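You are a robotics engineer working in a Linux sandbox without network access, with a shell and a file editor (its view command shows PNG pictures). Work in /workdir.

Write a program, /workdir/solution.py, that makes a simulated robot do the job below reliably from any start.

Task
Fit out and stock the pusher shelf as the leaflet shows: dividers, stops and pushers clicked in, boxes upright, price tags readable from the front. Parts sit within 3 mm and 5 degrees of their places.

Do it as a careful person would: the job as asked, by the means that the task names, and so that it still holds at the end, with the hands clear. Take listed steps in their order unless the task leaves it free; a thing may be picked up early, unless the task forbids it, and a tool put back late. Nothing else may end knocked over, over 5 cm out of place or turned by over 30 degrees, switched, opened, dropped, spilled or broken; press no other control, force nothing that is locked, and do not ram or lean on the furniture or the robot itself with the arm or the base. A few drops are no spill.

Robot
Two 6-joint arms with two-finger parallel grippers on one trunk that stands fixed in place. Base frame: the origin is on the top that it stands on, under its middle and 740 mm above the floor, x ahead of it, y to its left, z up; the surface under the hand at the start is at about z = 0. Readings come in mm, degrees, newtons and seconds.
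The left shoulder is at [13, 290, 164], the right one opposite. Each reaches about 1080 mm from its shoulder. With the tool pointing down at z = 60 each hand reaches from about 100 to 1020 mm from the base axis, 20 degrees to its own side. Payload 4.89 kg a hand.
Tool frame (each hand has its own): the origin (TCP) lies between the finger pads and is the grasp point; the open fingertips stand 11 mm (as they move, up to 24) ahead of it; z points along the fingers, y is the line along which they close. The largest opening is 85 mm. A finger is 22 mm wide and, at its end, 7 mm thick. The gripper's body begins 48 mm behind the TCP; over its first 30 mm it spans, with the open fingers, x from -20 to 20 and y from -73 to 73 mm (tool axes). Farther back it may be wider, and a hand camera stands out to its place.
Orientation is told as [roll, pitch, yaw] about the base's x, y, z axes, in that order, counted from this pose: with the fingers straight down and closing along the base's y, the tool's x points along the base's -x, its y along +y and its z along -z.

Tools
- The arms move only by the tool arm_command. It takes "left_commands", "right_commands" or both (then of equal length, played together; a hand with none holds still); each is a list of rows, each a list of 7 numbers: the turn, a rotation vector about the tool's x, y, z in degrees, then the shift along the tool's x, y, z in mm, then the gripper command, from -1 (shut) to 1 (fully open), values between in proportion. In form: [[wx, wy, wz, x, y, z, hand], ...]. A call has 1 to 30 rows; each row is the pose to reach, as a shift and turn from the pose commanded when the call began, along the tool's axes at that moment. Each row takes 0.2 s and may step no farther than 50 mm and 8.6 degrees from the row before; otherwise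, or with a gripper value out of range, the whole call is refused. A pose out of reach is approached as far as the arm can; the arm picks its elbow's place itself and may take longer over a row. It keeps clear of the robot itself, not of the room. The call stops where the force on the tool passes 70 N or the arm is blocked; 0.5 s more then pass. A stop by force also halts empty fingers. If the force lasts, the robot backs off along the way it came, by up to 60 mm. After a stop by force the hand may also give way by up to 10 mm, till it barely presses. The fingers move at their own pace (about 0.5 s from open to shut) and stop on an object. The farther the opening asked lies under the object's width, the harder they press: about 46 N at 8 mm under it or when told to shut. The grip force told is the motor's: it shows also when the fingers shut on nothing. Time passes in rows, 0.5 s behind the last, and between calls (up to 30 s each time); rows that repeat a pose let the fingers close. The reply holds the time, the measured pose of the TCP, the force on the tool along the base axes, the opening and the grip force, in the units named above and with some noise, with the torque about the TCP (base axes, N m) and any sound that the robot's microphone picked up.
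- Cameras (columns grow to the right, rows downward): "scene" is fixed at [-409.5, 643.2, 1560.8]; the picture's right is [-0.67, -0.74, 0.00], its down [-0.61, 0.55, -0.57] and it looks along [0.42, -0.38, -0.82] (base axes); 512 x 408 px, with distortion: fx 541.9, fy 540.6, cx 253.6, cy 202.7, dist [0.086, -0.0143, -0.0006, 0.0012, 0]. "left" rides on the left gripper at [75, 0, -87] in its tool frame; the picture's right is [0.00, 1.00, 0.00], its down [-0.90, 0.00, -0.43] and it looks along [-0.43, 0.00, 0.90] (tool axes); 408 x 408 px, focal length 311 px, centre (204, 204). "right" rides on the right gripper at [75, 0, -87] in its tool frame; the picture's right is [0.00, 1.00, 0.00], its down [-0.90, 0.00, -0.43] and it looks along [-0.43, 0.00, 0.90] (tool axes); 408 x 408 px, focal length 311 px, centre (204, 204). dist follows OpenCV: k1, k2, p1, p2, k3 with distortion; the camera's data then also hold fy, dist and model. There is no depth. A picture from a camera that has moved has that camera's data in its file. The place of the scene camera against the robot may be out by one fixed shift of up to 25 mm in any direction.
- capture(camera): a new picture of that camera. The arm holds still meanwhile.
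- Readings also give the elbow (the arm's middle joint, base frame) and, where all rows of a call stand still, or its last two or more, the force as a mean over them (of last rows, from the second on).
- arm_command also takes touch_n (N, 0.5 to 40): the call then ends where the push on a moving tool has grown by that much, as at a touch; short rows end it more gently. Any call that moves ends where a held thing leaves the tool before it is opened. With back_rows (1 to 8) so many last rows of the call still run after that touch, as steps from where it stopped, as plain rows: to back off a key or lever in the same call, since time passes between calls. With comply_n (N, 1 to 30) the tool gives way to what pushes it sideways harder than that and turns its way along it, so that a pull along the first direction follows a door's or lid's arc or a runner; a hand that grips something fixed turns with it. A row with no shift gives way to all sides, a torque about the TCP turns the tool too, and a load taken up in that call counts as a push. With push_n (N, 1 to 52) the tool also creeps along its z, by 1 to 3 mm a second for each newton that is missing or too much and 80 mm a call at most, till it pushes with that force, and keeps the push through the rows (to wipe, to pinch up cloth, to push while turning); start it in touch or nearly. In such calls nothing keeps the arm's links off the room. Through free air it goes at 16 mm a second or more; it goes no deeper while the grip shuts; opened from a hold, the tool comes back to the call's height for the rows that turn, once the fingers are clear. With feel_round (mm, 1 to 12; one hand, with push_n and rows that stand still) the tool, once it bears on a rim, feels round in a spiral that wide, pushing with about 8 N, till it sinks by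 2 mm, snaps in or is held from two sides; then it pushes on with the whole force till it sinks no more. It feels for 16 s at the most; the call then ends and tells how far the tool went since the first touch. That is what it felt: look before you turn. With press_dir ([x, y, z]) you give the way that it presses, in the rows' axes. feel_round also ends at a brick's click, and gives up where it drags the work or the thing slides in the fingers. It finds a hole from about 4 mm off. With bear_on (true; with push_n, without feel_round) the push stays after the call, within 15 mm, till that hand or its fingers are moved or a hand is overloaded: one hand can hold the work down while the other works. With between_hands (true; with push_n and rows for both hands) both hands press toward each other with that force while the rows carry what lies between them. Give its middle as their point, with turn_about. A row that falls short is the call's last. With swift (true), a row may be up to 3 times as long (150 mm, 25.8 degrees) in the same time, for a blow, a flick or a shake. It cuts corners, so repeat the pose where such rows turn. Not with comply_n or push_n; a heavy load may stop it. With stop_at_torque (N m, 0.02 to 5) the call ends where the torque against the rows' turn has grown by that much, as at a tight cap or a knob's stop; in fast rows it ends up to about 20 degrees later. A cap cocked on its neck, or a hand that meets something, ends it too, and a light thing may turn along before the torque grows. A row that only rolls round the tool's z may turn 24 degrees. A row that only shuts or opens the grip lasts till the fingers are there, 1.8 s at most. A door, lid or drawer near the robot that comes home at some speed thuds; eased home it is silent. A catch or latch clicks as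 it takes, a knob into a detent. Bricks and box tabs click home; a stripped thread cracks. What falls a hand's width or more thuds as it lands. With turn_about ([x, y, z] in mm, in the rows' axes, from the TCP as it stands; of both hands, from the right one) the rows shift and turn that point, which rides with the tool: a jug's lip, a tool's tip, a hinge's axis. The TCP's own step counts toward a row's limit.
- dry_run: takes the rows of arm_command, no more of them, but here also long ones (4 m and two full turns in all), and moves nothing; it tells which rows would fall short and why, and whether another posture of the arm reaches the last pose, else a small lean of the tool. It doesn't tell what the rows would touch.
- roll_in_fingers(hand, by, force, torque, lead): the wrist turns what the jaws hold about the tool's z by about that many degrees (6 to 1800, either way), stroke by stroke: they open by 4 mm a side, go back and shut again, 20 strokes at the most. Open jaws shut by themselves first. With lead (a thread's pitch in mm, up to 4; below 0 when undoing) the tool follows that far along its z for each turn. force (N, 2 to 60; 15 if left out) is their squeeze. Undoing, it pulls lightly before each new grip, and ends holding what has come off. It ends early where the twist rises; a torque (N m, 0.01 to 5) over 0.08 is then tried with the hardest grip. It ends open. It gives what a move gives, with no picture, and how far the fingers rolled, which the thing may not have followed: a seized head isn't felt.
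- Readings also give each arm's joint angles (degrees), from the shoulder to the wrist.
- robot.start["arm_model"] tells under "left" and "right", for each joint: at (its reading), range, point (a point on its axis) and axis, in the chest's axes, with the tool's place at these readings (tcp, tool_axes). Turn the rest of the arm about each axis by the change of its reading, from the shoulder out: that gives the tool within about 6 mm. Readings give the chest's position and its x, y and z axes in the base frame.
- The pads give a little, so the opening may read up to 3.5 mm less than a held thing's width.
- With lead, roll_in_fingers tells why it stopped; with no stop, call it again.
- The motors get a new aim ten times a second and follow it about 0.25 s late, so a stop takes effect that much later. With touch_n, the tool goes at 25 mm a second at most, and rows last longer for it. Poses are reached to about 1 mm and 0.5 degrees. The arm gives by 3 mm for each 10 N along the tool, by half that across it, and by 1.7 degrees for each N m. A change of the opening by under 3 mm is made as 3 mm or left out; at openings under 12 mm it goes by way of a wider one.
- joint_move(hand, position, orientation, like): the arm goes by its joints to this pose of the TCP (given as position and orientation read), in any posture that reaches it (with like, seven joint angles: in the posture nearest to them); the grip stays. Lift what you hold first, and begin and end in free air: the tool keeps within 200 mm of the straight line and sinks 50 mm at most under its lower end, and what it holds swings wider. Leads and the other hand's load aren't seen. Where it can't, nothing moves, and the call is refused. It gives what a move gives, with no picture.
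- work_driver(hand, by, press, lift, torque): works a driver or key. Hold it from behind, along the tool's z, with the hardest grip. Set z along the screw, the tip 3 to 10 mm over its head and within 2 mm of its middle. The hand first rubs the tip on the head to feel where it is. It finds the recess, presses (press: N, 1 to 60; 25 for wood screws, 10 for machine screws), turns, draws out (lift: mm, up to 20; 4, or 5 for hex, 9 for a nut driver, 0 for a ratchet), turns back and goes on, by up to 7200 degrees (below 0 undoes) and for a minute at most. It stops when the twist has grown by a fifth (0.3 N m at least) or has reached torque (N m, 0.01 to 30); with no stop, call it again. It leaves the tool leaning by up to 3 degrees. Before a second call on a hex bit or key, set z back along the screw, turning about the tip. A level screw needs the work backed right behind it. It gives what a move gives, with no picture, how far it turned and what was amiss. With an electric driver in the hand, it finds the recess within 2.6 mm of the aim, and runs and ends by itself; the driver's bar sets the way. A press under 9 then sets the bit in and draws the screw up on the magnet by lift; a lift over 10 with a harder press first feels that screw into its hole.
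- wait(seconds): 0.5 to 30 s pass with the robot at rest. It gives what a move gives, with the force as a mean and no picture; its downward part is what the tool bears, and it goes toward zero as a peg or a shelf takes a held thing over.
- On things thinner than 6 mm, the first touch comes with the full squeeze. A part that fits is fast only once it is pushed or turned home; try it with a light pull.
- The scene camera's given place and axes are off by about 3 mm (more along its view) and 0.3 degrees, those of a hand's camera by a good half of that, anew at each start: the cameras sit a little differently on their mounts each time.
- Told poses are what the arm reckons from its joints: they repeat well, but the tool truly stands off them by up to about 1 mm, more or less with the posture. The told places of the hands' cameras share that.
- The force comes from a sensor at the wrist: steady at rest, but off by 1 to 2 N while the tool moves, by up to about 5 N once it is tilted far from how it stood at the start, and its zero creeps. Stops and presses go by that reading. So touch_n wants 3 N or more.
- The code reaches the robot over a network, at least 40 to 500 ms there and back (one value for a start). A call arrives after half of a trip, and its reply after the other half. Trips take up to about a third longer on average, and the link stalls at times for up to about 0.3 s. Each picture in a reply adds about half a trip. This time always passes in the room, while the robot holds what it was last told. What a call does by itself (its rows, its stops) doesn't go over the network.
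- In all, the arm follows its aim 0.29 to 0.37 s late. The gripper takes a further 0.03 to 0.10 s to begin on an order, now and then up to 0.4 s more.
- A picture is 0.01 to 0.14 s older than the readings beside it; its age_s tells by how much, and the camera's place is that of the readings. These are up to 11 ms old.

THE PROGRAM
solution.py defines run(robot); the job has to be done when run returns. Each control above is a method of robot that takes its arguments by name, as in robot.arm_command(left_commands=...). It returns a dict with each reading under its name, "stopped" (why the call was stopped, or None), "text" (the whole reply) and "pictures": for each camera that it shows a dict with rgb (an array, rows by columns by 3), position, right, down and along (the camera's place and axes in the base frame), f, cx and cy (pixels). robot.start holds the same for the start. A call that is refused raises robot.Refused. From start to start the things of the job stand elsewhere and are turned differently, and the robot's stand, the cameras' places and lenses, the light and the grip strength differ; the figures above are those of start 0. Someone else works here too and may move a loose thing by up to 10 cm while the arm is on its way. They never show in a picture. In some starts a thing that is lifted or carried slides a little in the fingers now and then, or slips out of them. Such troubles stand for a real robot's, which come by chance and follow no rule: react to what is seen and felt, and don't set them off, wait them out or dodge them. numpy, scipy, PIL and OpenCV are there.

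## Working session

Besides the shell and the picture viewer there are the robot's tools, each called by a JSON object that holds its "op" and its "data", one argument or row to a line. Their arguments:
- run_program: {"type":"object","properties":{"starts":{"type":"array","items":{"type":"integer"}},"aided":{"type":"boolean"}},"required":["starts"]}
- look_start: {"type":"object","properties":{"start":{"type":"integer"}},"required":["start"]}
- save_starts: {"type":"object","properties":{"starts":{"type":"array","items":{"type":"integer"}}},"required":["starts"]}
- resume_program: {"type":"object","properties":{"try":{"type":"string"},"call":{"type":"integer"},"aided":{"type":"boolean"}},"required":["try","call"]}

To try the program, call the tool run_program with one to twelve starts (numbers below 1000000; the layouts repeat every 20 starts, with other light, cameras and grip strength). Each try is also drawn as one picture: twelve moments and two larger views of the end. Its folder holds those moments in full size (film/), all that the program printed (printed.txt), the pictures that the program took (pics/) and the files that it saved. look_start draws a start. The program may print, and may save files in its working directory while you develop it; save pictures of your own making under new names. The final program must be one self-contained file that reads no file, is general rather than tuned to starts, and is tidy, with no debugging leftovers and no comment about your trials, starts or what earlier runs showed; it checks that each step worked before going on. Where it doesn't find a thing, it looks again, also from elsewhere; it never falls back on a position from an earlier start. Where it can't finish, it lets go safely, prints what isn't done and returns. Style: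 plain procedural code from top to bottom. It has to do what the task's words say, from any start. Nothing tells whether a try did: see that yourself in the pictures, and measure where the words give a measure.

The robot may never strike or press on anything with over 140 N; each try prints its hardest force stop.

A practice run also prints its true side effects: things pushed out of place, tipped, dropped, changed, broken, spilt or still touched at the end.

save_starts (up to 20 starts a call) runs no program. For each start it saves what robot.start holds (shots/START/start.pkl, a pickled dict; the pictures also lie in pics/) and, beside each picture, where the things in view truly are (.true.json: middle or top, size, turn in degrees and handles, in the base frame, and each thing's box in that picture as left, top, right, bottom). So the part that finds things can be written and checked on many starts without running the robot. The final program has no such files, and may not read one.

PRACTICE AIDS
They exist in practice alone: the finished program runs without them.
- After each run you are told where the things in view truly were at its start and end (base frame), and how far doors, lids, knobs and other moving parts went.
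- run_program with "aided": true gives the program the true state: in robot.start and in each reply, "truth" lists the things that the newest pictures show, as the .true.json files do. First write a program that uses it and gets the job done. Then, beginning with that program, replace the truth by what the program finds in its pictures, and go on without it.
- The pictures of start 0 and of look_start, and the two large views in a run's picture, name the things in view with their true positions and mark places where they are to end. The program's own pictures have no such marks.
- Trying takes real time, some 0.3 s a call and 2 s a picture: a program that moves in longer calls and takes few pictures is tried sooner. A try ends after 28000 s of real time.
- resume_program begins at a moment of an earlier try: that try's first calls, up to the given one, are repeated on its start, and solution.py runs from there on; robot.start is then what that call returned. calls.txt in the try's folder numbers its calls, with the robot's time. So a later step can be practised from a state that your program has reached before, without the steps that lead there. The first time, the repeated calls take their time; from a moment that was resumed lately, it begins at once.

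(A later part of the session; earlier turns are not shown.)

```bash
cd /workdir; wc -l src/*.py; cat src/e_motion.py
```

```text
  112 src/a_geometry.py
  115 src/b_shapes.py
   64 src/c_parts.py
  562 src/d_vision.py
  267 src/e_motion.py
  280 src/f_plan.py
  494 src/g_job.py
 1894 total


# ---------------------------------------------------------------- room to move

MARGINS, RELIEF_CORNER, RELIEF_SIZE = (1, 2, 4, 8, 14), np.array([-100, -800]), (920, 1600)
CARRY_HEIGHT, SLIDE, STANDOFF, LEAST_ROOM = 140.0, 24.0, 100.0, 12.0


def heights(points):
    top = np.zeros(RELIEF_SIZE, np.float32)
    cells = np.clip(np.round(points[:, :2] - RELIEF_CORNER).astype(int), 0, np.subtract(RELIEF_SIZE, 1))
    np.maximum.at(top, tuple(cells.T), points[:, 2])
    return top


def widened(top, radius):
    return cv2.dilate(top, cv2.getStructuringElement(cv2.MORPH_ELLIPSE, (2 * radius + 1,) * 2))


def relief(without=None):
    """For each of the margins, the height that a hand has to keep over each spot of the table."""
    if world["leaflet"] is NOWHERE:
        return [np.full(RELIEF_SIZE, CARRY_HEIGHT - 15, np.float32)] * len(MARGINS)
    if "fixtures" not in world:
        world["fixtures"] = (widened(heights(apply(world["shelf"], skin(SHELF, 2))), 2),
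                             widened(heights(apply(world["leaflet"], skin(LEAFLET, 5))), 10))
    floor, top = world["fixtures"]
    others = [points_of(thing) for thing in world["things"] if thing is not without]
    top, maps = np.maximum(top, heights(np.vstack(others + [np.zeros((1, 3))]))), []
    for before, margin in zip((0, *MARGINS), MARGINS):
        top, floor = widened(top, margin - before), widened(floor, margin - before)
        maps.append(np.maximum(top + (top > 0) * np.float32(margin / 2 + 1), floor + 1.5))
    return maps


def margin_of(points, maps):
    """The widest of the margins that the points keep, or 0."""
    cells = tuple(np.clip(np.round(points[:, :2] - RELIEF_CORNER).astype(int), 0, np.subtract(RELIEF_SIZE, 1)).T)
    kept = 0
    for margin, top in zip(MARGINS, maps):
        if (points[:, 2] < top[cells]).any():
            break
        kept = margin
    return kept


def load_points(hand, tool):
    held = world["held"].get(hand)
    return apply(tool @ inv(held["grip"]), PARTS[held["kind"]]["points"][::3]) if held else np.zeros((0, 3))


def other_of(hand):
    return HANDS[hand == "left"]


def under_shoulder(hand, pans):
    """The things that the shoulder's low housing would meet at these angles of the arm's first joint."""
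    angles = np.radians(pans)
    ways = np.column_stack([-np.sin(angles), -SIDE[hand] * np.cos(angles)])
    housing = ARM_BASE[:2] * (1, SIDE[hand]) + np.vstack([ways * 110, ways * 160])
    tall = [thing for thing in world["things"] if thing["kind"] == "box" and thing["pose"][2, 2] ** 2 > 0.5]
    return [thing for thing in tall if norm(housing - middle_of(thing)[:2], axis=1).min() < 60]


@functools.cache
def park_pose(hand):
    """An idle arm stands up high over its base, with its shoulder turned away from the table."""
    return arm_chain(hand, (45, -25, 55, 30, 90, 0))[-1]


def idle_arm(hand, tool=None):
    """The capsules of the robot's trunk and of this arm, parked or with its tool at this pose."""
    joints = arm_joints(hand, park_pose(hand) if tool is None else tool)
    return TRUNK + (arm_capsules(hand, joints) if joints is not None else [])


def body_room(hand, tool, maps, rest):
    """How far the open hand and the wrist keep from their own arm and the rest of the robot; -1 if the arm can't be there."""
    joints = arm_joints(hand, tool)
    if joints is None or under_shoulder(hand, joints[:1]):
        return -1
    arm = arm_capsules(hand, joints)
    axes = np.vstack([np.linspace(start, end, 7) for start, end, _ in arm[4:]])
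    shell = np.vstack([axes + shift for shift in ((0, 0, -48), (35, 0, -33), (48, 0, 0))])
    points = np.vstack([hand_points(tool, OPEN)[::17], load_points(hand, tool)[::17]])
    if margin_of(shell, maps) < 4 or max(shell[:, 0].max(), points[:, 0].max()) > world["far edge"] + 20:
        return -1
    return min(room_to(arm[:3] + rest, points), room_to(arm[:3], axes[7:]) - 38, room_to(rest, axes) - 42)


def legs(start, path, length=46, angle=8):
    """The path cut into steps that are short enough for a row each."""
    poses = []
    for end in path:
        count = int(max(np.divide(gap(start, end), (length, angle)))) + 1
        poses += [between(start, end, (k + 1) / count) for k in range(count)]
        start = end
    return poses


def path_is_clear(hand, start, path, opening, maps, rest):
    before = arm_joints(hand, start)
    least = min(30, *(body_room(hand, pose, maps, rest) - 3 for pose in (start, path[-1])))
    for pose in legs(start, path, 16, 5):
        joints = arm_joints(hand, pose)
        if joints is None or before is not None and abs(joints - before).max() > 25:
            return False
        points = np.vstack([hand_points(pose, opening), load_points(hand, pose)])
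        if margin_of(points, maps) < 8 or body_room(hand, pose, maps, rest) < max(least, 15):
            return False
        before = joints
    return True


def raised(pose, height):
    return frame((0, 0, height)) @ pose


def way_out(hand, tool, opening, maps, load, rest):
    """The way from a low pose up to where the hand and its load (points in the tool frame) clear all things, or None.

    It leads straight up, unless a slanting way keeps farther from the robot's own body.
    """
    rise = CARRY_HEIGHT - np.vstack([hand_points(tool, opening), apply(tool, load) - 15 * UP])[:, 2].min()
    if rise < 1:
        return [tool]
    outward = unit((tool[:3, 3] - ARM_BASE * (1, SIDE[hand], 1)) * (1, 1, 0))
    backward = unit(-tool[:3, 2] * (1, 1, 0) + 0.05 * outward)
    ways = [[raised(tool, rise)]] + [[raised(tool, first), raised(frame(distance * way) @ tool, rise)]
                                     for distance in (50, 110) for first in (60, 25) for way in (backward, outward, np.array([-1, 0, 0]))]
    best = (-np.inf, None)
    for way in ways:
        rooms = np.array([body_room(hand, pose, maps, rest) for pose in legs(tool, way, 25)])
        score = np.mean(np.minimum(rooms - 50, 0))
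        if (rooms.min() >= LEAST_ROOM and rooms[-1] >= 27 and score > best[0] + 1
                and margin_of(hand_points(way[-1], OPEN), maps) >= 8
                and all(margin_of(np.vstack([hand_points(pose, opening), apply(pose, load)]), maps) >= 4 for pose in legs(way[0], way[1:], 6))):
            best = (score, way)
        if best[0] > -2:
            break
    return best[1]


# ---------------------------------------------------------------- moving

class Stuck(Exception):
    """The job can't go on."""


def tool_of(hand):
    return world["offset"][hand] @ tool_pose(world["reply"], hand)


def rest_of(hand):
    other = tool_of(other_of(hand))
    return idle_arm(other_of(hand), other) + [(*apply(other, [(0, 0, -100), (0, 0, 0)]), 45)]


def rows_for(hand, poses):
    grip, turn, rows = np.clip(world["opening"][hand] / 42.5 - 1, -1, 1), np.zeros(3), []
    for step in (inv(world["aim"][hand]) @ pose for pose in poses):
        turn = min((turn_of(step) - whole * unit(turn_of(step)) for whole in (0, 360)), key=lambda option: norm(option - turn))
        rows.append([float(value) for value in (*turn, *step[:3, 3], grip)])
    return {hand + "_commands": rows}


def command(hand, poses, **options):
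    """One call. The next one's rows count from between the pose that was asked and the one that was reached."""
    world["reply"] = world["robot"].arm_command(**rows_for(hand, poses), **options)
    distance, angle = gap(tool_of(hand), poses[-1])
    near = distance < 2.5 and angle < 1.5 and not world["reply"]["stopped"] and "push_n" not in options
    world["aim"][hand] = between(poses[-1], tool_of(hand), 0.5) if near else tool_of(hand)
    return not world["reply"]["stopped"] and distance < 5 and angle < 3


def drive(hand, path, length=46, **options):
    """Follow the path in straight legs, and tell whether the hand got to its end."""
    poses = legs(world["aim"][hand], path, length)
    return all(command(hand, poses[first:first + 21], **options) for first in range(0, len(poses), 21))


def set_opening(hand, opening):
    world["opening"][hand] = opening
    command(hand, [world["aim"][hand]])


def in_reach(hand, path, then):
    """Ask the robot whether the arm can follow the path, and in finer steps the poses after it."""
    far, near = legs(world["aim"][hand], path), legs(path[-1], then, 20)
    near = near[::-(len(near) // 19 + 1)][::-1]
    far = far[::-(len(far) // (30 - len(near)) + 1)][::-1]
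    try:
        return "fall short" not in world["robot"].dry_run(**rows_for(hand, far + near))["text"]
    except world["robot"].Refused:
        return False


def routes(hand, start, end):
    """Ways between two high poses: the tool turns as the joints would turn it, on a straight or a swung line, lower or higher."""
    first, last = arm_joints(hand, start), arm_joints(hand, end)
    if first is None or last is None:
        yield [end]
        return
    count = int(abs(last - first).max() / 20) + 2
    shares = np.linspace(0, 1, count + 1)[1:]
    swung = [arm_chain(hand, first + share * (last - first))[-1] for share in shares]
    for rise, straight, out in itertools.product((0, 60, 150), (True, False), (0, 90)):
        path = []
        for share, pose in zip(shares, swung):
            pose, bulge = pose.copy(), min(1, 3 * share, 3 - 3 * share)
            pose[0 if straight else 2:3, 3] = between(start, end, share)[0 if straight else 2:3, 3]
            pose[:3, 3] += bulge * (rise * UP + out * unit((pose[:3, 3] - ARM_BASE * (1, SIDE[hand], 1)) * (1, 1, 0)))
            path.append(pose)
        yield path


def back_off(hand, poses):
    """After a move along these poses that something has blocked, go back the way it came."""
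    if "blocked" in str(world["reply"]["stopped"]):
        drive(hand, poses[np.argmin([gap(pose, tool_of(hand))[0] for pose in poses])::-1])
    return False


def clear_routes(hand, start, end, maps):
    clear = functools.partial(path_is_clear, hand, opening=world["opening"][hand], maps=maps, rest=rest_of(hand))
    return (path for path in routes(hand, start, end) if clear(start, path)) if clear(end, [end]) else ()


def travel(hand, end, then=(), maps=None):
    """Go to a high pose through free air, by a detour if need be, provided that the poses to follow are in reach as well."""
    start, maps = world["aim"][hand], maps or relief()
    detours = (there + on for via in (frame((400, SIDE[hand] * 330, 340)) @ TOOL_DOWN, park_pose(hand))
               for on, there in zip(clear_routes(hand, via, end, maps), itertools.islice(clear_routes(hand, start, via, maps), 1)))
    for path in itertools.islice(itertools.chain(clear_routes(hand, start, end, maps), detours), 3):
        if in_reach(hand, path, then):
            return drive(hand, path) or back_off(hand, [start] + legs(start, path))
    return False


def rise(hand):
    """Bring a hand up over all things from wherever it is."""
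    load = apply(inv(tool_of(hand)), load_points(hand, tool_of(hand)))
    way = way_out(hand, world["aim"][hand], world["opening"][hand], relief(), load, rest_of(hand))
    return drive(hand, way or [raised(world["aim"][hand], 60)])


def park(hand):
    for _ in range(3):
        if gap(tool_of(hand), park_pose(hand))[0] < 10 or travel(hand, park_pose(hand)):
            return
        rise(hand)
    raise Stuck(f"the {hand} arm finds no way back to its side")


def look(hand):
    view = view_from(hand, world["robot"].capture(camera=hand)["pictures"][hand], world["reply"])
    if hand in world["table colour"]:
        read_colours(view)
    return view


def look_from(hand, stations):
    """Pictures from those of the (camera position, target, heading) stations that the hand can get to."""
    park(other_of(hand))
    if hand not in world["held"]:
        world["opening"][hand] = OPEN
    return [look(hand) for station in stations if travel(hand, camera_over(*station))]
```

```bash
cd /workdir; sed -n 85,135p runs/026_start60/log.txt | cut -c1-220; cat dev/x_log.py
```

```text
[474s c300]     sits True red box 1 [0.8 0.7 0. ] [ 0.  0. -0.] 
[474s c300] FILL box green (-27, -72.0, 0) real 952
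[481s c303]   take right>shelf green box (414.4,-228.8,45.0) yaw -175.0 tilt 0 n294 s0.92 w30 open42 tilt 0->0 tip[ 0.  -0.  55.5] way1 cost 0.7
[481s c304]     track True green box (414.6,-228.1,45.0) yaw -175.6 tilt 0 n115 s0.98
[483s c306]     track True green box (414.7,-228.2,45.0) yaw -175.6 tilt 0 n201 s0.93
[493s c312]   take -> True 29.6 8.4
[502s c317]     lower -0.2 [-0.3, 0.1, 0.2]
[507s c321]     sits True green box 1 [-0.8  0.7  0. ] [0.  0.  0.4] 
[507s c321] FILL box blue (-27, 0.0, 0) real 1013
[510s c323]   take right>shelf blue box (477.7,-430.0,45.0) yaw -160.9 tilt 0 n141 s0.97 w30 open42 tilt 0->0 tip[ 0.  -0.  55.5] way1 cost 0.7
[510s c324]     track True blue box (477.3,-430.0,45.0) yaw -161.2 tilt 0 n109 s0.92
[512s c326]     track True blue box (477.6,-430.2,45.0) yaw -161.0 tilt 0 n200 s0.85
[523s c332]   take -> True 29.6 8.2
[533s c337]     lower 0.1 [0.5, 0.3, 0.8]
[537s c341]     sits True blue box 1 [-0.8  0.6  0. ] [0.  0.  0.1] 
[537s c341] FILL box red (6, 72.0, 0) real 1069
[545s c343]   take right>shelf red box (458.1,-320.1,45.0) yaw -61.8 tilt 0 n165 s0.94 w56 open68 tilt 0->0 tip[ 0.   0.  57.5] way1 cost 1.5
[545s c344]     track True red box (457.7,-319.9,45.0) yaw -61.8 tilt 0 n118 s1.00
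[547s c346]     track True red box (457.7,-320.0,45.0) yaw -61.8 tilt 0 n217 s0.92
[556s c352]   take -> True 55.2 6.2
[573s c358]     lower 0.2 [0.3, -0.2, 1.2]
[577s c362]     sits True red box 1 [-1.8 -0.   0. ] [0.  0.  0.4] 
[577s c362] FILL box green (6, -72.0, 0) real 1137
[584s c364]   take right>shelf green box (287.1,-239.6,45.0) yaw 43.0 tilt 0 n102 s0.87 w56 open68 tilt 0->0 tip[ 0.   0.  55.5] way1 cost 1.5
[584s c365]     track True green box (286.6,-239.5,45.0) yaw 41.1 tilt 0 n118 s1.00
[586s c367]     track True green box (286.7,-239.4,45.0) yaw 40.9 tilt 0 n210 s0.93
      heard crack
      stopped: stopped in row 1 (right hand): the held thing left the tool; the commanded pose is now the measured one
[598s c375]   take -> True 52.0 5.4
[609s c380]     lower -0.1 [-0.5, 0.5, 3.9]
[613s c384]     sits True green box 1 [-0.2 -0.2  0. ] [ 0.   0.  -0.2] 
[613s c384] FILL box blue (6, 0.0, 0) real 1188
[620s c386]   take right>shelf blue box (368.3,-343.8,45.0) yaw 88.6 tilt 0 n246 s0.80 w56 open68 tilt 0->0 tip[ 0.   0.  81.5] way1 cost 3.2
[620s c387]     track True blue box (368.4,-343.9,45.0) yaw 88.9 tilt 0 n118 s1.00
[621s c389]     track True blue box (368.5,-343.7,45.0) yaw 88.8 tilt 0 n216 s0.92
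[630s c395]   take -> True 55.2 8.8
[642s c400]     lower 0.2 [0.3, -0.2, 1.2]
[647s c404]     sits True blue box 1 [ 1.  -0.7  0. ] [ 0.  0. -0.] 
[658s c413]     sits True red tag 3 [-0.2 -0.4  0. ] [0.  0.  0.3] 
[658s c413]     sits True blue tag 3 [ 0.1 -0.1  0. ] [0.  0.  0.3] 
[658s c413]     sits True green tag 3 [ 0.2 -0.4  0. ] [ 0.   0.  -0.3] 
[658s c413]     sits True red box 3 [0.8 0.8 0. ] [ 0.   0.  -0.8] 
[658s c413]     sits True green box 3 [-0.3  0.8  0. ] [0.  0.  0.1] 
[658s c413]     sits True blue box 3 [-0.5  0.1  0. ] [ 0.   0.  -0.1] 
[658s c413]     sits True red box 3 [-1.6  0.1  0. ] [0.  0.  0.4] 
[658s c413]     sits True green box 3 [ 0.2 -0.1  0. ] [ 0.   0.  -0.2] 
[658s c413]     sits True blue box 3 [ 1.4 -0.8  0. ] [0.  0.  0.1] 
[658s c413] FILL pusher black (47, 72.0, -6.0) real 1258
[673s c417]   take left>shelf black pusher (299.7,337.2,33.0) yaw 0.0 tilt 0 n296 s0.93 w18 open30 tilt 8->8 tip[ 1.4  0.  17.5] way1 cost 2.1
[673s c418]     track True black pusher (299.7,337.4,33.0) yaw -0.1 tilt 0 n99 s1.00
[675s c420]     track True black pusher (299.5,337.4,33.0) yaw -0.1 tilt 0 n182 s0.98
import pickle,time,traceback
_T0=time.time(); _N=[0]
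def _desc(t):
    m=middle_of(t); P=t['pose']
    return f"{COLOUR_NAMES[t['colour']]} {t['kind']} ({m[0]:.1f},{m[1]:.1f},{m[2]:.1f}) yaw {np.degrees(np.arctan2(P[1,0],P[0,0])) if abs(P[2,0])<.7 else np.degrees(np.arctan2(-P[0,1],P[1,1])):.1f} tilt {np.degrees(np.arccos(np.clip(P[2,2],-1,1))):.0f} n{t.get('matched')} s{t.get('support',0):.2f}"
_LOG=open('log.txt','w')
def _log(*a): print(f"[{world['reply']['clock']:.0f}s c{_CALLS[0]}]",*a,flush=True,file=_LOG)
_CALLS=[0]; _truths=[]
def _save(name,*extra):
    _N[0]+=1
    slim=lambda e:{k:v for k,v in e.items() if k not in('shades','label')} if isinstance(e,dict) else [slim(x) for x in e] if isinstance(e,list) else e
    pickle.dump(({k:v for k,v in world.items() if k not in('robot','fixtures')},*[slim(e) for e in extra]),open(f'{_N[0]:03d}_{name}.pkl','wb'))
    return _N[0]
class _Rob:
    def __init__(s,r): s.r=r; s.start=r.start; s.Refused=r.Refused; s.f=open('moves.txt','w')
    def __getattr__(s,n):
        def call(**k):
            r=getattr(s.r,n)(**k); _CALLS[0]+=1
            if n=='capture': _truths.append(r.get('truth')); _truth[0]=[e for T in _truths[-3:][::-1] if T for e in (T.get('things') if isinstance(T,dict) else T)]
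            if n=='arm_command':
                h='left' if 'left_commands' in k else 'right'
                print(_CALLS[0],r['clock'],h,len(k[h+'_commands']),np.round(k[h+'_commands'][-1],2).tolist(),{a:b for a,b in k.items() if 'commands' not in a},'->',r[h+'_position'],r[h+'_orientation'],'F',r[h+'_contact_force'],'T',r[h+'_wrist_torque'],'o',r[h+'_opening'],r[h+'_finger_force'],r.get('heard'),(r['stopped'] or '')[:200],file=s.f,flush=True)
                if r.get('heard'): print('      heard',r['heard'],file=_LOG)
                if r['stopped'] and 'changed by as much' not in r['stopped']: print('      stopped:',r['stopped'][:160],file=_LOG)
            else: print(_CALLS[0],n,r['text'][:200].replace('\n',' ') if n=='dry_run' else '',file=s.f,flush=True)
            return r
        return call
def _wrap(name,before=None,after=None):
    f=globals().get(name)
    if f is None: return
    def g(*a,**k):
        c=before(*a,**k) if before else None
        r=f(*a,**k)
        if after: after(r,*a,**k)
        return r
    globals()[name]=g
def _plan(p):
    g=p['grasp']; return f"{p['hand']}>{p['to']} {_desc(p['thing'])} w{g['width']:.0f} open{p['opening']:.0f} tilt {tilt_of(p['thing']['pose']@g['grip']):.0f}->{tilt_of(p['goal']@g['grip']):.0f} tip{apply(g['grip'],(0,0,fingertip(g['width'])[1])).round(1)} way{len(p['way'])}{' ROUGH' if 'rough' in g else ''} cost {p['cost']:.1f}"
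def _rel(a,b):
    d=inv(a)@b; return f"{d[:3,3].round(1)} {turn_of(d).round(1)}"
_last=[None]; _truth=[None]
def _true(t,h=None):
    T=_truth[0]; T=T.get('things') if isinstance(T,dict) else T
    if not T: return ''
    pose=t['pose'] if h is None else tool_of(h)@inv(world['held'][h]['grip']); m=apply(pose,PARTS[t['kind']]['middle'])
    T=[e for e in T if t['kind'] in e['name']]
    if not T: return ''
    n=min(T,key=lambda e:norm(np.array(e['centre'])-m)); d=(np.array(n['centre'])-m)@pose[:3,:3]
    return f"TRUE {d.round(0)} yaw {(n['yaw']+90-np.degrees(np.arctan2(pose[1,0],pose[0,0]))+90)%180-90:.0f} tilt {n['tilt']}/{np.degrees(np.arccos(np.clip(pose[2,2],-1,1))):.0f}"

_views=[]; _wrap('look',after=lambda r,h:(_views.append(r),_views.__delitem__(slice(0,-3))))
_wrap('survey',after=lambda r:(_log('survey',len(world['things']),world['lanes'],world['shelf'][:3,3].round(2),turn_of(world['shelf'])[2].round(2),apply(world['offset']['left'],world['shelf'][:3,3]).round(1)),_save('survey')))
_wrap('advance',before=lambda k,c,p:len(world['tried']) or _log('FILL',k,COLOUR_NAMES[c],p,f'real {time.time()-_T0:.0f}'))
_wrap('take',before=lambda p:_log('  take',_plan(p)),after=lambda r,p:_log('  take ->',r,world['reply'][p['hand']+'_opening'],world['reply'][p['hand']+'_finger_force']))
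_wrap('track',after=lambda r,t,v:_log('    track',r,_desc(t),*([] if r else [_save('track',t,v)])))
_wrap('find_lost',before=lambda *a,**k:all_found() or _log('    find_lost',[(k,c) for k,c,_ in STOCK if missing(k,c)]))
_search=search
def search(views,stock=STOCK,any_pose=False):
    n=len(world['things']); t0=time.process_time(); go=any_pose and not all_found()
    k=_save('search',None,views,_truths[-len(views):]) if go else None
    _search(views,stock,any_pose)
    if go or (world.get('tried') is not None and len(world['things'])>n): _log('    search',k,len(views),f'{time.process_time()-t0:.0f}s',[_desc(t)+(' LEAN ' if t.get('leaning') else ' ')+_true(t) for t in world['things'][n:]])
_slide_of=slide_of
def slide_of(h,t):
    t0=dict(t); r=_slide_of(h,t)
    v=_views[-2:]; s=fit(t0,v,(0,2,4),(12,8,5,3,2),tool_of(h)); _log('    has_slid',round(r,1),_rel(t0['pose'],s['pose']),s['matched'],round(s['support'],2),convincing(s,v),_save('slid',t0,v),_true(t))
    return r
def _sits(r,t,v):
    s=seen_by_print(t,v); _log('    sits',r,name_of(t),len(v),s and _rel(t['pose'],s['pose']),_true(t),*([] if r else [_save('sits',t,v)]))
_wrap('sits_right',after=_sits)
_wrap('lower',after=lambda r,h,g,w:_log('    lower',round(r,1),world['reply'][h+'_contact_force']))
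_wrap('push_home',after=lambda r,h,g,f:_log('    click',r,_rel(g,tool_of(h)@inv(world['held'][h]['grip'])),world['reply'][h+'_contact_force']))
_wrap('put_on_table',before=lambda h,g=():_log('  put_on_table',g[0][:3,3].round() if g else None))
_wrap('hand_over',after=lambda r,*a:_log('  hand_over',r))
_wrap('start_on',after=lambda r,l,p:r or _log('  NO PLAN',_save('noplan',l,p)))
_run=run
def run(robot):
    try: _run(_Rob(robot))
    except Exception: print(traceback.format_exc()[-400:]); _log(traceback.format_exc()); _save('crash')
    _log('END',f'real {time.time()-_T0:.0f} cpu {time.process_time():.0f}')
```

```bash
cd /workdir; cat src/g_job.py
```

```text
# ---------------------------------------------------------------- finding things

def table_stations(hand):
    stations = (((320, 300, 380), (190, 300, 0)), ((210, 100, 380), (160, 90, 0)), ((330, 0, 430), (330, 0, 0)),
                ((420, 230, 400), (400, 230, 0)), ((440, 450, 400), (420, 450, 0)), ((340, 520, 380), (210, 500, 0)))
    return [(np.multiply(place, (1, SIDE[hand], 1)), np.multiply(target, (1, SIDE[hand], 1)), 0) for place, target in stations]


def stations_round(target, headings, height, aside):
    return [(target + apply(frame(turn=(0, 0, heading)), (-aside, 0, height)), target, heading) for heading in headings]


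def survey():
    """Find the shelf, the leaflet and the loose parts, and settle how each camera sits on its hand."""
    views = []
    for hand in HANDS:
        if not travel(hand, camera_over(*table_stations(hand)[0])):
            raise Stuck(f"the {hand} camera can't be brought over the table")
        views.append(look(hand))
        learn_table_colour(hand, views[-1:])
        read_colours(views[-1])
        search(views[-1:], [entry for entry in STOCK if entry[0] == "box"])
    for hand in HANDS:
        views += look_from(hand, table_stations(hand)[1:])
        learn_table_colour(hand, [view for view in views if view["hand"] == hand])
    for view in views:
        read_colours(view)
    for again in (False, True):
        if again:
            views += look_from("right", stations_round(np.array([350, 0, 0]), (-70, 0, 70), 450, 60))
        shelf = find_footprint(views, (114, 126), SHELF_TOP, (180, -250), (460, 250))
        leaflet = find_footprint(views, (97, 210), 0, (450, -320), (750, 320))
        if shelf is not None and leaflet is not None:
            break
    else:
        raise Stuck("the shelf and the leaflet weren't both found")
    world["leaflet"], world["shelf"], seen_by = leaflet, shelf, {}
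    learn_table_outline(views)
    for hand in HANDS[::-1]:
        for height, aside in ((250, 100), (300, 50)):
            views += look_from(hand, stations_round(shelf[:3, 3], SIDE[hand] * np.array([-85, 0, 85, 170]), height, aside))
            seen_by[hand], share = fit_shelf(hand, [view for view in views if view["hand"] == hand], shelf)
            if share > 0.55:
                break
        else:
            raise Stuck(f"the shelf's pockets don't show clearly to the {hand} camera")
    world["shelf"] = between(*seen_by.values(), 0.5)
    world["shelf"][2, 3] = SHELF_TOP
    for hand in HANDS:
        world["offset"][hand] = world["shelf"] @ inv(seen_by[hand])
        world["aim"][hand] = world["offset"][hand] @ world["aim"][hand]
    del world["fixtures"]
    for place in ((-290, -110, 300), (-240, -150, 260), (-330, -40, 340)):
        seen = look_from("left", [(apply(leaflet, place), apply(leaflet, (-75, -110, 50)), 0)])
        world["lanes"] = seen and read_lane_colours(seen[0])
        if world["lanes"]:
            break
    else:
        raise Stuck("the order of the goods can't be read from the leaflet")
    take_stock(views)


def take_stock(views):
    """Find all loose things anew."""
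    world["things"], world["failed"] = [thing for thing in world["things"] if thing["place"]], []
    update(views)
    find_lost(views=views)


def all_found():
    return not any(missing(kind, colour) for kind, colour, _ in STOCK)


def update(views, any_pose=False):
    """Bring the list of loose things in line with new pictures. Tells where things have gone from."""
    left_from = []
    for thing in loose_things():
        seeing = [view for view in views if shows(view, thing)]
        bare = agreement(thing, seeing)[1] if seeing else 0
        if bare > 0.17:
            moved = fit(thing, seeing)
            if convincing(moved, seeing):
                left_from += [middle_of(thing)] * int(gap(thing["pose"], moved["pose"])[0] > 5)
                thing.update(moved)
            elif bare > 0.3:
                left_from.append(middle_of(thing))
                forget(thing)
    known = len(world["things"])
    search(views, any_pose=any_pose)
    older, new = [thing for thing in world["things"][:known] if not thing["place"]], world["things"][known:]
    for thing in new:
        orient(thing, views)
    for thing in [thing for thing in older if any(overlap(thing, other) for other in new)]:
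        left_from.append(middle_of(thing))
        forget(thing)
    return left_from


def forget(thing):
    world["things"] = [other for other in world["things"] if other is not thing]


def find_lost(near=None, views=()):
    """Look for missing things: round the place where they were last, then over the whole table from new sides."""
    views = list(views)
    rounds = [(hand, table_stations(hand)) for hand in HANDS if not views or near is not None]
    rounds += [(hand, stations_round(np.array([x, SIDE[hand] * y, 0]), (-60, 60), 380, 70))
               for y, x in itertools.product((380, 130), (430, 220)) for hand in HANDS]
    if near is not None:
        hand = HANDS[int(near[1] < 0)] if abs(near[1]) > 200 else world["active"]
        centre = np.array([max(near[0], 160), near[1], 0])
        rounds.sort(key=lambda entry: entry[0] != hand)
        rounds.insert(0, (hand, stations_round(centre, (-60, 0, 60), 350, 0) + stations_round(centre, (-150, 150), 340, 100)))
    for hand, stations in rounds:
        if all_found():
            return
        if hand not in world["held"]:
            views += look_from(hand, stations)
            update(views, any_pose=len(views) > 2)


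def sits_right(thing, views):
    seen = seen_by_print(thing, views)
    return seen is not None and any(max(np.divide(gap(seen["pose"], goal), (2.2, 3.5))) < 1
                                    for _, goal in shelf_goals(thing["kind"], thing["place"]))


def inspect_shelf(hand, views=()):
    """Look at the tags and boxes in the shelf from three sides. Those that don't sit right count as loose again."""
    goods = [thing for thing in world["things"] if thing["place"] and thing["kind"] in PRINT_SIZE]
    if goods:
        views = [*views, *look_from(hand, stations_round(apply(world["shelf"], (-30, 0, 60)), (-85, 0, 85), 230, 70))]
    for thing in [thing for thing in goods if not sits_right(thing, views)]:
        print(f"A {name_of(thing)} doesn't sit right and is put in again.")
        seen = seen_by_print(thing, views)
        thing.update(seen or {}, place=None)
        if seen is None:
            forget(thing)
    if len([thing for thing in world["things"] if thing["kind"] in PRINT_SIZE and over_shelf(points_of(thing))]) < len(goods):
        find_lost(world["shelf"][:3, 3], views)


# ---------------------------------------------------------------- taking and setting down

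def name_of(thing):
    return f"{COLOUR_NAMES[thing['colour']]} {thing['kind']}"


def holds(hand, grasp, force=1):
    opening = world["reply"][hand + "_opening"]
    return world["reply"][hand + "_finger_force"] > force and max(1, grasp["width"] - 9.5) < opening < grasp["width"] + 2.5


def shut_fingers(hand, grasp):
    """Grip with the full force, but a carton just under its width, and anew a little narrower if it has given."""
    opening = world["opening"][hand]
    for squeeze in (2.5, 5.5, 8.5) if grasp["kind"] == "box" else (10,):
        set_opening(hand, max(0, grasp["width"] - squeeze))
        if holds(hand, grasp, 4):
            return True
        set_opening(hand, opening)
    return False


def shut_roughly(hand, grasp):
    """Shut the fingers till they bear, on a carton step by step, and note the width that they find."""
    opening = world["opening"][hand]
    for asked in np.arange(grasp["width"] - 2, 22, -3.5) if grasp["kind"] == "box" else (0,):
        set_opening(hand, asked)
        grasp["width"] = world["reply"][hand + "_opening"]
        if holds(hand, grasp, 4):
            return True
    set_opening(hand, opening)
    return False


def track(thing, views):
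    """Fit the thing that is about to be taken. False if it or another one is no longer where it was."""
    before = thing["pose"]
    gone = update(views[-1:])
    if not gone and any(shows(view, thing) for view in views):
        fitted = refit(thing, views)
        own, bare = agreement(thing, views[-1:])
        if convincing(fitted, views[-1:]):
            thing.update(fitted)
            orient(thing, views)
        elif shows(views[-1], thing) and (own < 0.35 or bare > 0.1 or thing.get("glimpsed")):
            gone = [middle_of(thing)]
            forget(thing)
    if gone and not all_found():
        rise(views[-1]["hand"])
        find_lost(gone[0], views[-1:])
    distance, angle = gap(before, thing["pose"])
    return not gone and distance < 4 and angle < 5


def take(plan):
    """Look at the thing from high and from low, and lift it. True if it is in the hand.

    A grasp that fails though the thing was seen in its place isn't tried again.
    """
    hand, thing, grasp = plan["hand"], plan["thing"], plan["grasp"]
    way, maps = legs(plan["tool"], plan["way"], 10), relief()
    low = next((k for k in range(3, len(way)) if margin_of(hand_points(way[k], OPEN), maps) >= 8), len(way) - 1)
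    views = [look(hand)]
    if not track(thing, views):
        return False
    came_down = drive(hand, [*way[low + 1::4][::-1], way[low]])
    if not came_down or track(thing, views + [look(hand)]):
        if came_down and close_on(hand, thing, grasp, plan["opening"], [plan["tool"]] + way[:low + 1]):
            return lift(hand, plan["way"])
        world["failed"].append((hand, plan["tool"], 12))
    nearest = np.argmin([gap(pose, tool_of(hand))[0] for pose in way])
    if gap(way[nearest], tool_of(hand))[0] < 15:
        drive(hand, way[nearest::4] + way[-1:])
    rise(hand)
    return False


def close_on(hand, thing, grasp, opening, way):
    """Feel down the way, shifted to where the thing was last seen, and shut the fingers on it."""
    way = [thing["pose"] @ grasp["grip"] @ inv(way[0]) @ pose for pose in way[::-1]]
    set_opening(hand, opening)
    drive(hand, way[:1])
    drive(hand, way[1:], touch_n=7)
    if gap(tool_of(hand), way[-1])[0] < 3:
        reached = tool_of(hand)
        if (shut_roughly if "rough" in grasp else shut_fingers)(hand, grasp):
            off = inv(way[-1]) @ reached
            grip = grasp["grip"] @ frame(off[:3, 3] * (1, 0, 1), turn_of(off) * (0, 1, 0))
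            world["held"][hand] = {**grasp, "grip": grip, "colour": thing["colour"]}
            forget(thing)
            return True
    drive(hand, way[::-3] + way[:1])
    return False


def lift(hand, way):
    drive(hand, [raised(world["aim"][hand], 16)], 8) and drive(hand, way, 30)
    return still_held(hand)


def still_held(hand):
    """Whether the hand still has its part. If not, the part is looked for, and what it may have hit is looked over."""
    if holds(hand, world["held"][hand]):
        return True
    print(f"The {name_of(world['held'].pop(hand))} slipped out of the {hand} hand.")
    near = tool_of(hand)[:3, 3]
    rise(hand)
    find_lost(near)
    if norm((near - world["shelf"][:3, 3])[:2]) < 280:
        inspect_shelf(hand)
    return False


def bring_over(hand, goal):
    """Carry the held part over its goal. Gives the way up from there, or None."""
    held, maps = world["held"][hand], relief()
    tool = goal @ held["grip"]
    way = way_out(hand, tool, release_opening(held), maps, load_of(held), idle_arm(other_of(hand)))
    return way if way and travel(hand, way[-1], [*way[-2::-1], tool], maps) else None


def lower(hand, goal, way):
    """Lower the held part till it bears, by feel wherever it may hang lower than it should. Tells how far above its goal it stops."""
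    held, maps = world["held"][hand], relief()
    tool = goal @ held["grip"]
    free = next((height for height in range(6, 130, 8) if margin_of(load_points(hand, raised(tool, height)), maps) >= 8
                 and margin_of(hand_points(raised(tool, height), held["width"]), maps) >= 8), 130)
    if drive(hand, [*way[-2::-1], raised(tool, min(free + SLIDE, way[0][2, 3] - tool[2, 3]))], 35):
        drive(hand, [raised(tool, 9)], 10, touch_n=4) and drive(hand, [raised(tool, -1.5)], 2.5, touch_n=4)
    return height_over(hand, goal)


def height_over(hand, goal):
    return tool_of(hand)[2, 3] - (goal @ world["held"][hand]["grip"])[2, 3]


def heard_click():
    return "snap" in str(world["reply"].get("heard"))


def push_home(hand, goal, force):
    """Push the held part into its pocket, feeling round for it if the part may stand on the rim."""
    down = [float(value) for value in -world["aim"][hand][2, :3]]
    if not heard_click() and height_over(hand, goal) > POCKET_DEPTH - 2:
        command(hand, [world["aim"][hand]] * 10, push_n=force, feel_round=4, press_dir=down)
    if not heard_click() and holds(hand, world["held"][hand]):
        command(hand, [world["aim"][hand]] * 10, push_n=force, press_dir=down)
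    return heard_click()


def let_go(hand, pose, place, way):
    held = world["held"].pop(hand)
    thing = {"kind": held["kind"], "colour": held["colour"], "pose": pose, "place": place, "set down": True}
    world["things"].append(thing)
    set_opening(hand, release_opening(held))
    shift = tool_of(hand)[:3, 3] - (pose @ held["grip"])[:3, 3]
    drive(hand, [frame(shift * (1, 1, 0)) @ pose for pose in way], 30)
    return thing


def put_on_table(hand, planned=()):
    """Set the held part down on a free spot: as planned, else upright if the grip allows, at worst just as it hangs."""
    held = world["held"][hand]
    resting = itertools.chain(planned, best_goals(hand, table_goals))
    for goals, may_turn in ((resting, "rough" in held), (best_goals(hand, hanging_goals), True)):
        for goal in goals:
            way = bring_over(hand, goal)
            if way and holds(hand, held):
                lower(hand, goal, way)
            if not still_held(hand):
                return
            if way:
                thing = let_go(hand, goal, None, way)
                if may_turn:
                    forget(thing)
                    find_lost(goal[:3, 3])
                return
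    raise Stuck(f"there is no spot for the {name_of(held)}")


def put_in_shelf(hand, place):
    """Bring the held part to its place in the shelf, or else back to the table.

    Tags and boxes are set in and then looked at; all other parts have to click.
    """
    held = world["held"][hand]
    goals = [(gap(tool_of(hand), goal @ held["grip"])[1] / 400, goal) for _, goal in shelf_goals(held["kind"], place)]
    goal = best_goal(hand, held, goals, relief(), idle_arm(other_of(hand)))[1]
    goal = min(goals, key=lambda entry: entry[0])[1] if goal is None else goal
    way = bring_over(hand, goal)
    if way and holds(hand, held):
        if lower(hand, goal, way) < SLIDE and holds(hand, held):
            if held["kind"] == "tag" and height_over(hand, goal) > 2:
                push_home(hand, goal, 12)
            if held["kind"] in PRINT_SIZE:
                seated = held["kind"] == "box" or height_over(hand, goal) < 2
                thing = let_go(hand, goal, place if seated else None, way)
                set_opening(hand, OPEN)
                view = look(hand)
                if seated and (print_offset(thing, view) is None or not sits_right(thing, [view])):
                    inspect_shelf(hand, [view])
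                return
            if push_home(hand, goal, 48):
                let_go(hand, goal, place, way)
                return
        drive(hand, way, 30)
    if still_held(hand):
        put_on_table(hand)


def slide_of(hand, thing):
    """How far (mm or degrees) both cameras show the held thing to have slid between the pads. Its pose and grip are noted anew."""
    views = [look(either) for either in HANDS]
    seen = fit(thing, views, (0, 2, 4), (12, 8, 5, 3, 2), tool_of(hand))
    slide = max(gap(seen["pose"], thing["pose"]))
    if slide < 4 or not convincing(seen, views):
        return 0
    thing["pose"], world["held"][hand]["grip"] = seen["pose"], inv(seen["pose"]) @ tool_of(hand)
    return slide


def hand_over(giver, goal, grasp):
    """Hold the part out and take it with the other hand. True if that hand has it then."""
    taker, held = other_of(giver), world["held"][giver]
    if not travel(giver, goal @ held["grip"]) or not holds(giver, held):
        return False
    thing = {**held, "pose": tool_of(giver) @ inv(held["grip"])}
    way = [thing["pose"] @ grasp["grip"] @ frame((0, 0, -back)) for back in (0, 20, 40, STANDOFF)]
    world["opening"][taker] = OPEN
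    passed = (travel(taker, way[-1], way[:1]) and holds(giver, held) and slide_of(giver, thing) < 10
              and close_on(taker, thing, grasp, grasp["width"] + 14, way))
    if passed:
        del world["held"][giver]
        set_opening(giver, release_opening(held))
        drive(giver, [world["aim"][giver] @ frame((0, 0, -STANDOFF))], 25)
    park(giver if passed else taker)
    return passed


# ---------------------------------------------------------------- the job

def start_on(loose, place):
    """Bring a hand over a thing for the best plan that the arm can follow. Gives that plan, or None."""
    world["refused"] = []
    for plans in choices(loose, place):
        for plan in itertools.islice(plans, 20):
            hand, way = plan["hand"], plan["way"]
            park(other_of(hand))
            world["opening"][hand], world["active"] = OPEN, hand
            if travel(hand, way[-1], [*way[-2::-1], plan["tool"]]):
                return plan
            world["refused"].append((hand, plan["tool"], 5))
    return None


def next_plan(kind, colour, place):
    """Start on a plan for such a part. If it is missing or out of reach, all loose things are looked for anew."""
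    for anew in (False, True, True):
        if anew:
            take_stock([view for hand in HANDS for view in look_from(hand, table_stations(hand))])
        loose = [thing for thing in loose_things() if (thing["kind"], thing["colour"]) == (kind, colour)]
        if loose and (plan := start_on(loose, place)):
            return plan
    raise Stuck(f"no {COLOUR_NAMES[colour]} {kind} " + ("can be got at" if loose else "can be found"))


def advance(kind, colour, place):
    """Take one thing and bring it where it helps most to get such a part to this place in the shelf."""
    plan = next_plan(kind, colour, place)
    hand = plan["hand"]
    world["tried"].append((hand, plan["tool"], 20))
    if not take(plan):
        return
    if plan["to"] == "hand" and hand_over(hand, plan["goal"], plan["second"]):
        hand = world["active"] = other_of(hand)
    if not still_held(hand):
        return
    if plan["to"] == "shelf" or hand != plan["hand"]:
        put_in_shelf(hand, place)
    else:
        put_on_table(hand, [plan["goal"]] if plan["to"] == "table" else [])


def steps():
    """The leaflet's steps in their order: kind, colour and place in the shelf."""
    goods = list(zip(world["lanes"], LANES))
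    return ([("divider", WHITE, (26, wall, -POCKET_DEPTH)) for wall in LANE_WALLS[::-1]]
            + [("tag", colour, (-91, lane, -POCKET_DEPTH)) for colour, lane in goods]
            + [("stop", ORANGE, (-46, lane, -POCKET_DEPTH)) for lane in LANES]
            + [("box", goods[lane][0], (row, LANES[lane], 0)) for row in (-27, 6) for lane in (0, 2, 1)]
            + [("pusher", BLACK, (47, lane, -POCKET_DEPTH)) for lane in LANES])


def open_steps():
    filled = [thing["place"] for thing in world["things"]]
    return [step for step in steps() if step[2] not in filled]


def stock_shelf():
    """Work on the first step that is open till none is left. The shelf is looked over before the pushers go in, and at the end."""
    tries = {step: [] for step in steps()}
    while open_steps():
        kind, colour, place = step = open_steps()[0]
        world["tried"] = tries[step]
        if len(tries[step]) == 16:
            raise Stuck(f"no {COLOUR_NAMES[colour]} {kind} could be brought to its place")
        advance(kind, colour, place)
        if not open_steps() or (kind, open_steps()[0][0]) == ("box", "pusher"):
            inspect_shelf(world["active"])


def begin(robot):
    world.clear()
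    world.update({"robot": robot, "reply": robot.start, "aim": {hand: tool_pose(robot.start, hand) for hand in HANDS},
                  "opening": dict.fromkeys(HANDS, OPEN), "mount": dict.fromkeys(HANDS, np.eye(4)),
                  "offset": dict.fromkeys(HANDS, np.eye(4)), "table colour": {}, "far edge": np.inf, "shelf": NOWHERE,
                  "leaflet": NOWHERE, "lanes": None, "things": [], "held": {}, "active": "left"})
    for hand in HANDS:
        drive(hand, [raised(tool_of(hand), max(0, 340 - tool_of(hand)[2, 3]))])


def withdraw(hand):
    """Set down what the hand may still hold, on what is right under it if there is no better spot, and take the arm aside."""
    with contextlib.suppress(Stuck):
        if hand in world["held"]:
            put_on_table(hand)
    if hand in world["held"]:
        high = world["aim"][hand]
        if not drive(hand, [raised(high, -high[2, 3])], 10, touch_n=4):
            set_opening(hand, release_opening(world["held"].pop(hand)))
        drive(hand, [high], 30)
    park(hand)


def run(robot):
    try:
        begin(robot)
        survey()
        stock_shelf()
    except (Stuck, robot.Refused) as reason:
        print("Stopped:", reason)
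    for hand in sorted(HANDS, key=lambda hand: hand not in world["held"]):
        try:
            withdraw(hand)
        except (Stuck, robot.Refused) as reason:
            print("Not done: clearing the hand:", reason)
    if not world["lanes"]:
        print("Not done: the whole job.")
    for kind, colour, (x, y, _) in open_steps() if world["lanes"] else ():
        print(f"Not done: the {COLOUR_NAMES[colour]} {kind} {x:+.0f} mm back and {y:+.0f} mm left of the shelf's middle.")
```

```bash
cd /workdir; sed -n 360,385p runs/026_start60/moves.txt | cut -c1-330; ls runs/026_start60; ls runs/026_start60/pics | wc -l; sed -n 360,378p runs/026_start60/calls.txt | cut -c1-200
```

```text
360 575.8 right 5 [-0.0, -0.1, 0.17, 0.22, 0.0, -126.85, 0.39] {} -> [330.2, 24.0, 231.5] [0.0, -0.4, 179.9] F [0.0, 0.4, -0.6] T [-0.05, 0.01, 0.0] o 58.8 0.2 None 
361 577.0 right 1 [0.0, -0.0, 0.0, 0.0, -0.0, -0.0, 1.0] {} -> [330.2, 24.0, 231.5] [0.1, -0.4, 179.9] F [-0.3, 0.3, -0.4] T [-0.04, -0.02, 0.0] o 84.8 0.0 None 
362 capture 
363 dry_run every row is in reach
364 584.2 right 21 [0.38, 0.08, 136.9, -42.29, 263.63, 2.4, 1.0] {} -> [288.4, -239.3, 229.5] [-0.1, 0.0, 43.2] F [-0.1, 0.5, 0.6] T [-0.07, 0.0, 0.01] o 84.8 0.1 None 
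365 capture 
366 586.0 right 4 [-0.05, 0.0, 0.09, 0.43, 0.3, 116.24, 1.0] {} -> [288.1, -240.5, 113.5] [-0.1, 0.1, 43.3] F [0.0, 0.0, 0.7] T [0.0, 0.01, 0.01] o 84.8 0.0 None 
367 capture 
368 587.3 right 1 [0.0, 0.0, -0.0, 0.0, -0.0, 0.0, 0.6] {} -> [288.1, -240.5, 113.6] [-0.1, 0.1, 42.8] F [0.2, 0.2, 0.6] T [-0.02, 0.04, 0.02] o 68.0 0.0 None 
369 588.3 right 1 [-0.08, -0.07, 2.05, 0.05, 1.22, 0.22, 0.6] {} -> [287.6, -239.0, 113.5] [-0.1, 0.1, 41.3] F [-0.2, 0.1, 0.0] T [-0.01, -0.01, 0.01] o 68.0 0.1 None 
370 590.6 right 4 [-0.05, -0.05, 0.19, 0.3, 0.05, 38.86, 0.6] {'touch_n': 7} -> [287.1, -238.8, 75.0] [-0.1, 0.1, 40.8] F [0.3, 0.4, 0.9] T [-0.05, 0.06, 0.01] o 68.0 0.1 None 
371 592.3 right 1 [-0.0, -0.0, 0.0, 0.0, 0.0, -0.0, 0.26] {} -> [287.0, -239.1, 75.2] [0.1, -0.2, 40.8] F [0.0, 0.1, 0.5] T [0.0, 0.0, 0.01] o 53.6 0.1 crack stopped in row 1 (right hand): the held thing left the tool; the commanded pose is now the measured one
372 593.5 right 1 [-0.0, -0.0, -0.0, -0.0, 0.0, 0.0, 0.6] {} -> [287.0, -239.1, 75.2] [0.0, -0.2, 40.8] F [0.0, 0.5, 0.4] T [-0.06, 0.0, 0.0] o 68.4 0.0 None 
373 594.8 right 1 [0.0, -0.0, 0.0, 0.0, -0.0, -0.0, 0.19] {} -> [286.9, -239.1, 75.3] [0.0, -0.2, 40.8] F [0.4, 0.2, 0.9] T [-0.01, 0.08, 0.02] o 52.0 5.9 None 
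374 596.1 right 3 [0.0, -0.0, 0.0, -0.06, 0.01, -16.0, 0.19] {} -> [286.7, -239.1, 90.8] [0.0, -0.2, 40.8] F [0.0, -0.3, -0.7] T [0.04, 0.01, -0.01] o 52.0 5.9 None 
375 597.9 right 5 [0.01, 0.2, -2.22, -0.68, -0.79, -138.5, 0.19] {} -> [288.0, -239.7, 229.7] [0.0, -0.2, 42.7] F [0.1, 0.1, -0.4] T [-0.01, 0.02, 0.0] o 52.0 5.4 None 
376 dry_run every row is in reach
377 600.9 right 10 [-0.0, 0.19, 42.87, -112.18, 58.68, -0.19, 0.19] {} -> [329.9, -120.5, 229.3] [-0.2, 0.2, 0.1] F [0.0, -0.1, -0.6] T [0.02, 0.0, 0.01] o 52.0 5.4 None 
378 601.9 right 1 [-0.1, -0.05, 0.06, -0.09, 0.08, 0.65, 0.19] {} -> [329.9, -120.6, 229.4] [-0.1, 0.2, 0.2] F [0.0, 0.0, -0.5] T [0.01, 0.01, 0.01] o 52.0 5.8 None 
379 607.4 right 12 [-0.05, -0.05, 0.11, -0.39, 0.23, 117.2, 0.19] {'touch_n': 4} -> [330.3, -119.8, 111.6] [-0.1, 0.2, 0.2] F [0.0, -0.8, 0.2] T [0.12, 0.01, 0.03] o 52.0 5.8 None 
380 609.1 right 5 [-0.05, -0.05, 0.11, 0.09, -0.26, 10.3, 0.19] {'touch_n': 4} -> [330.4, -119.6, 102.9] [0.2, 0.0, -0.2] F [-0.5, 0.5, 3.9] T [-0.05, 0.0, 0.0] o 52.0 6.9 None 
381 610.1 right 1 [-0.0, -0.0, -0.0, -0.0, 0.0, -0.0, 0.39] {} -> [330.0, -120.4, 101.8] [0.2, 0.0, -0.2] F [0.3, -0.5, 0.1] T [0.07, 0.05, 0.02] o 59.6 0.2 None 
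382 611.8 right 5 [0.15, 0.08, -0.14, 0.17, 0.12, -128.0, 0.39] {} -> [329.9, -120.3, 229.7] [0.2, 0.0, -0.2] F [0.0, -0.4, 0.1] T [0.06, 0.02, -0.01] o 59.6 0.1 None 
383 613.0 right 1 [-0.0, -0.0, 0.0, 0.0, -0.0, 0.0, 1.0] {} -> [329.9, -120.3, 229.7] [0.2, 0.0, -0.2] F [0.1, -0.3, -0.3] T [0.06, 0.02, -0.02] o 85.2 0.0 None 
384 capture 
385 dry_run every row is in reach
001_survey.pkl
calls.txt
film
film.png
log.txt
moves.txt
pics
printed.txt
solution.py
158
360 575.8 s arm_command
361 577.0 s arm_command
362 577.0 s capture
363 579.3 s dry_run
364 584.2 s arm_command
365 584.3 s capture
366 586.0 s arm_command
367 586.1 s capture
368 587.3 s arm_command
369 588.3 s arm_command
370 590.6 s arm_command
371 592.3 s arm_command
372 593.5 s arm_command
373 594.8 s arm_command
374 596.1 s arm_command
375 597.9 s arm_command
376 598.1 s dry_run
377 600.9 s arm_command
378 601.9 s arm_command
```

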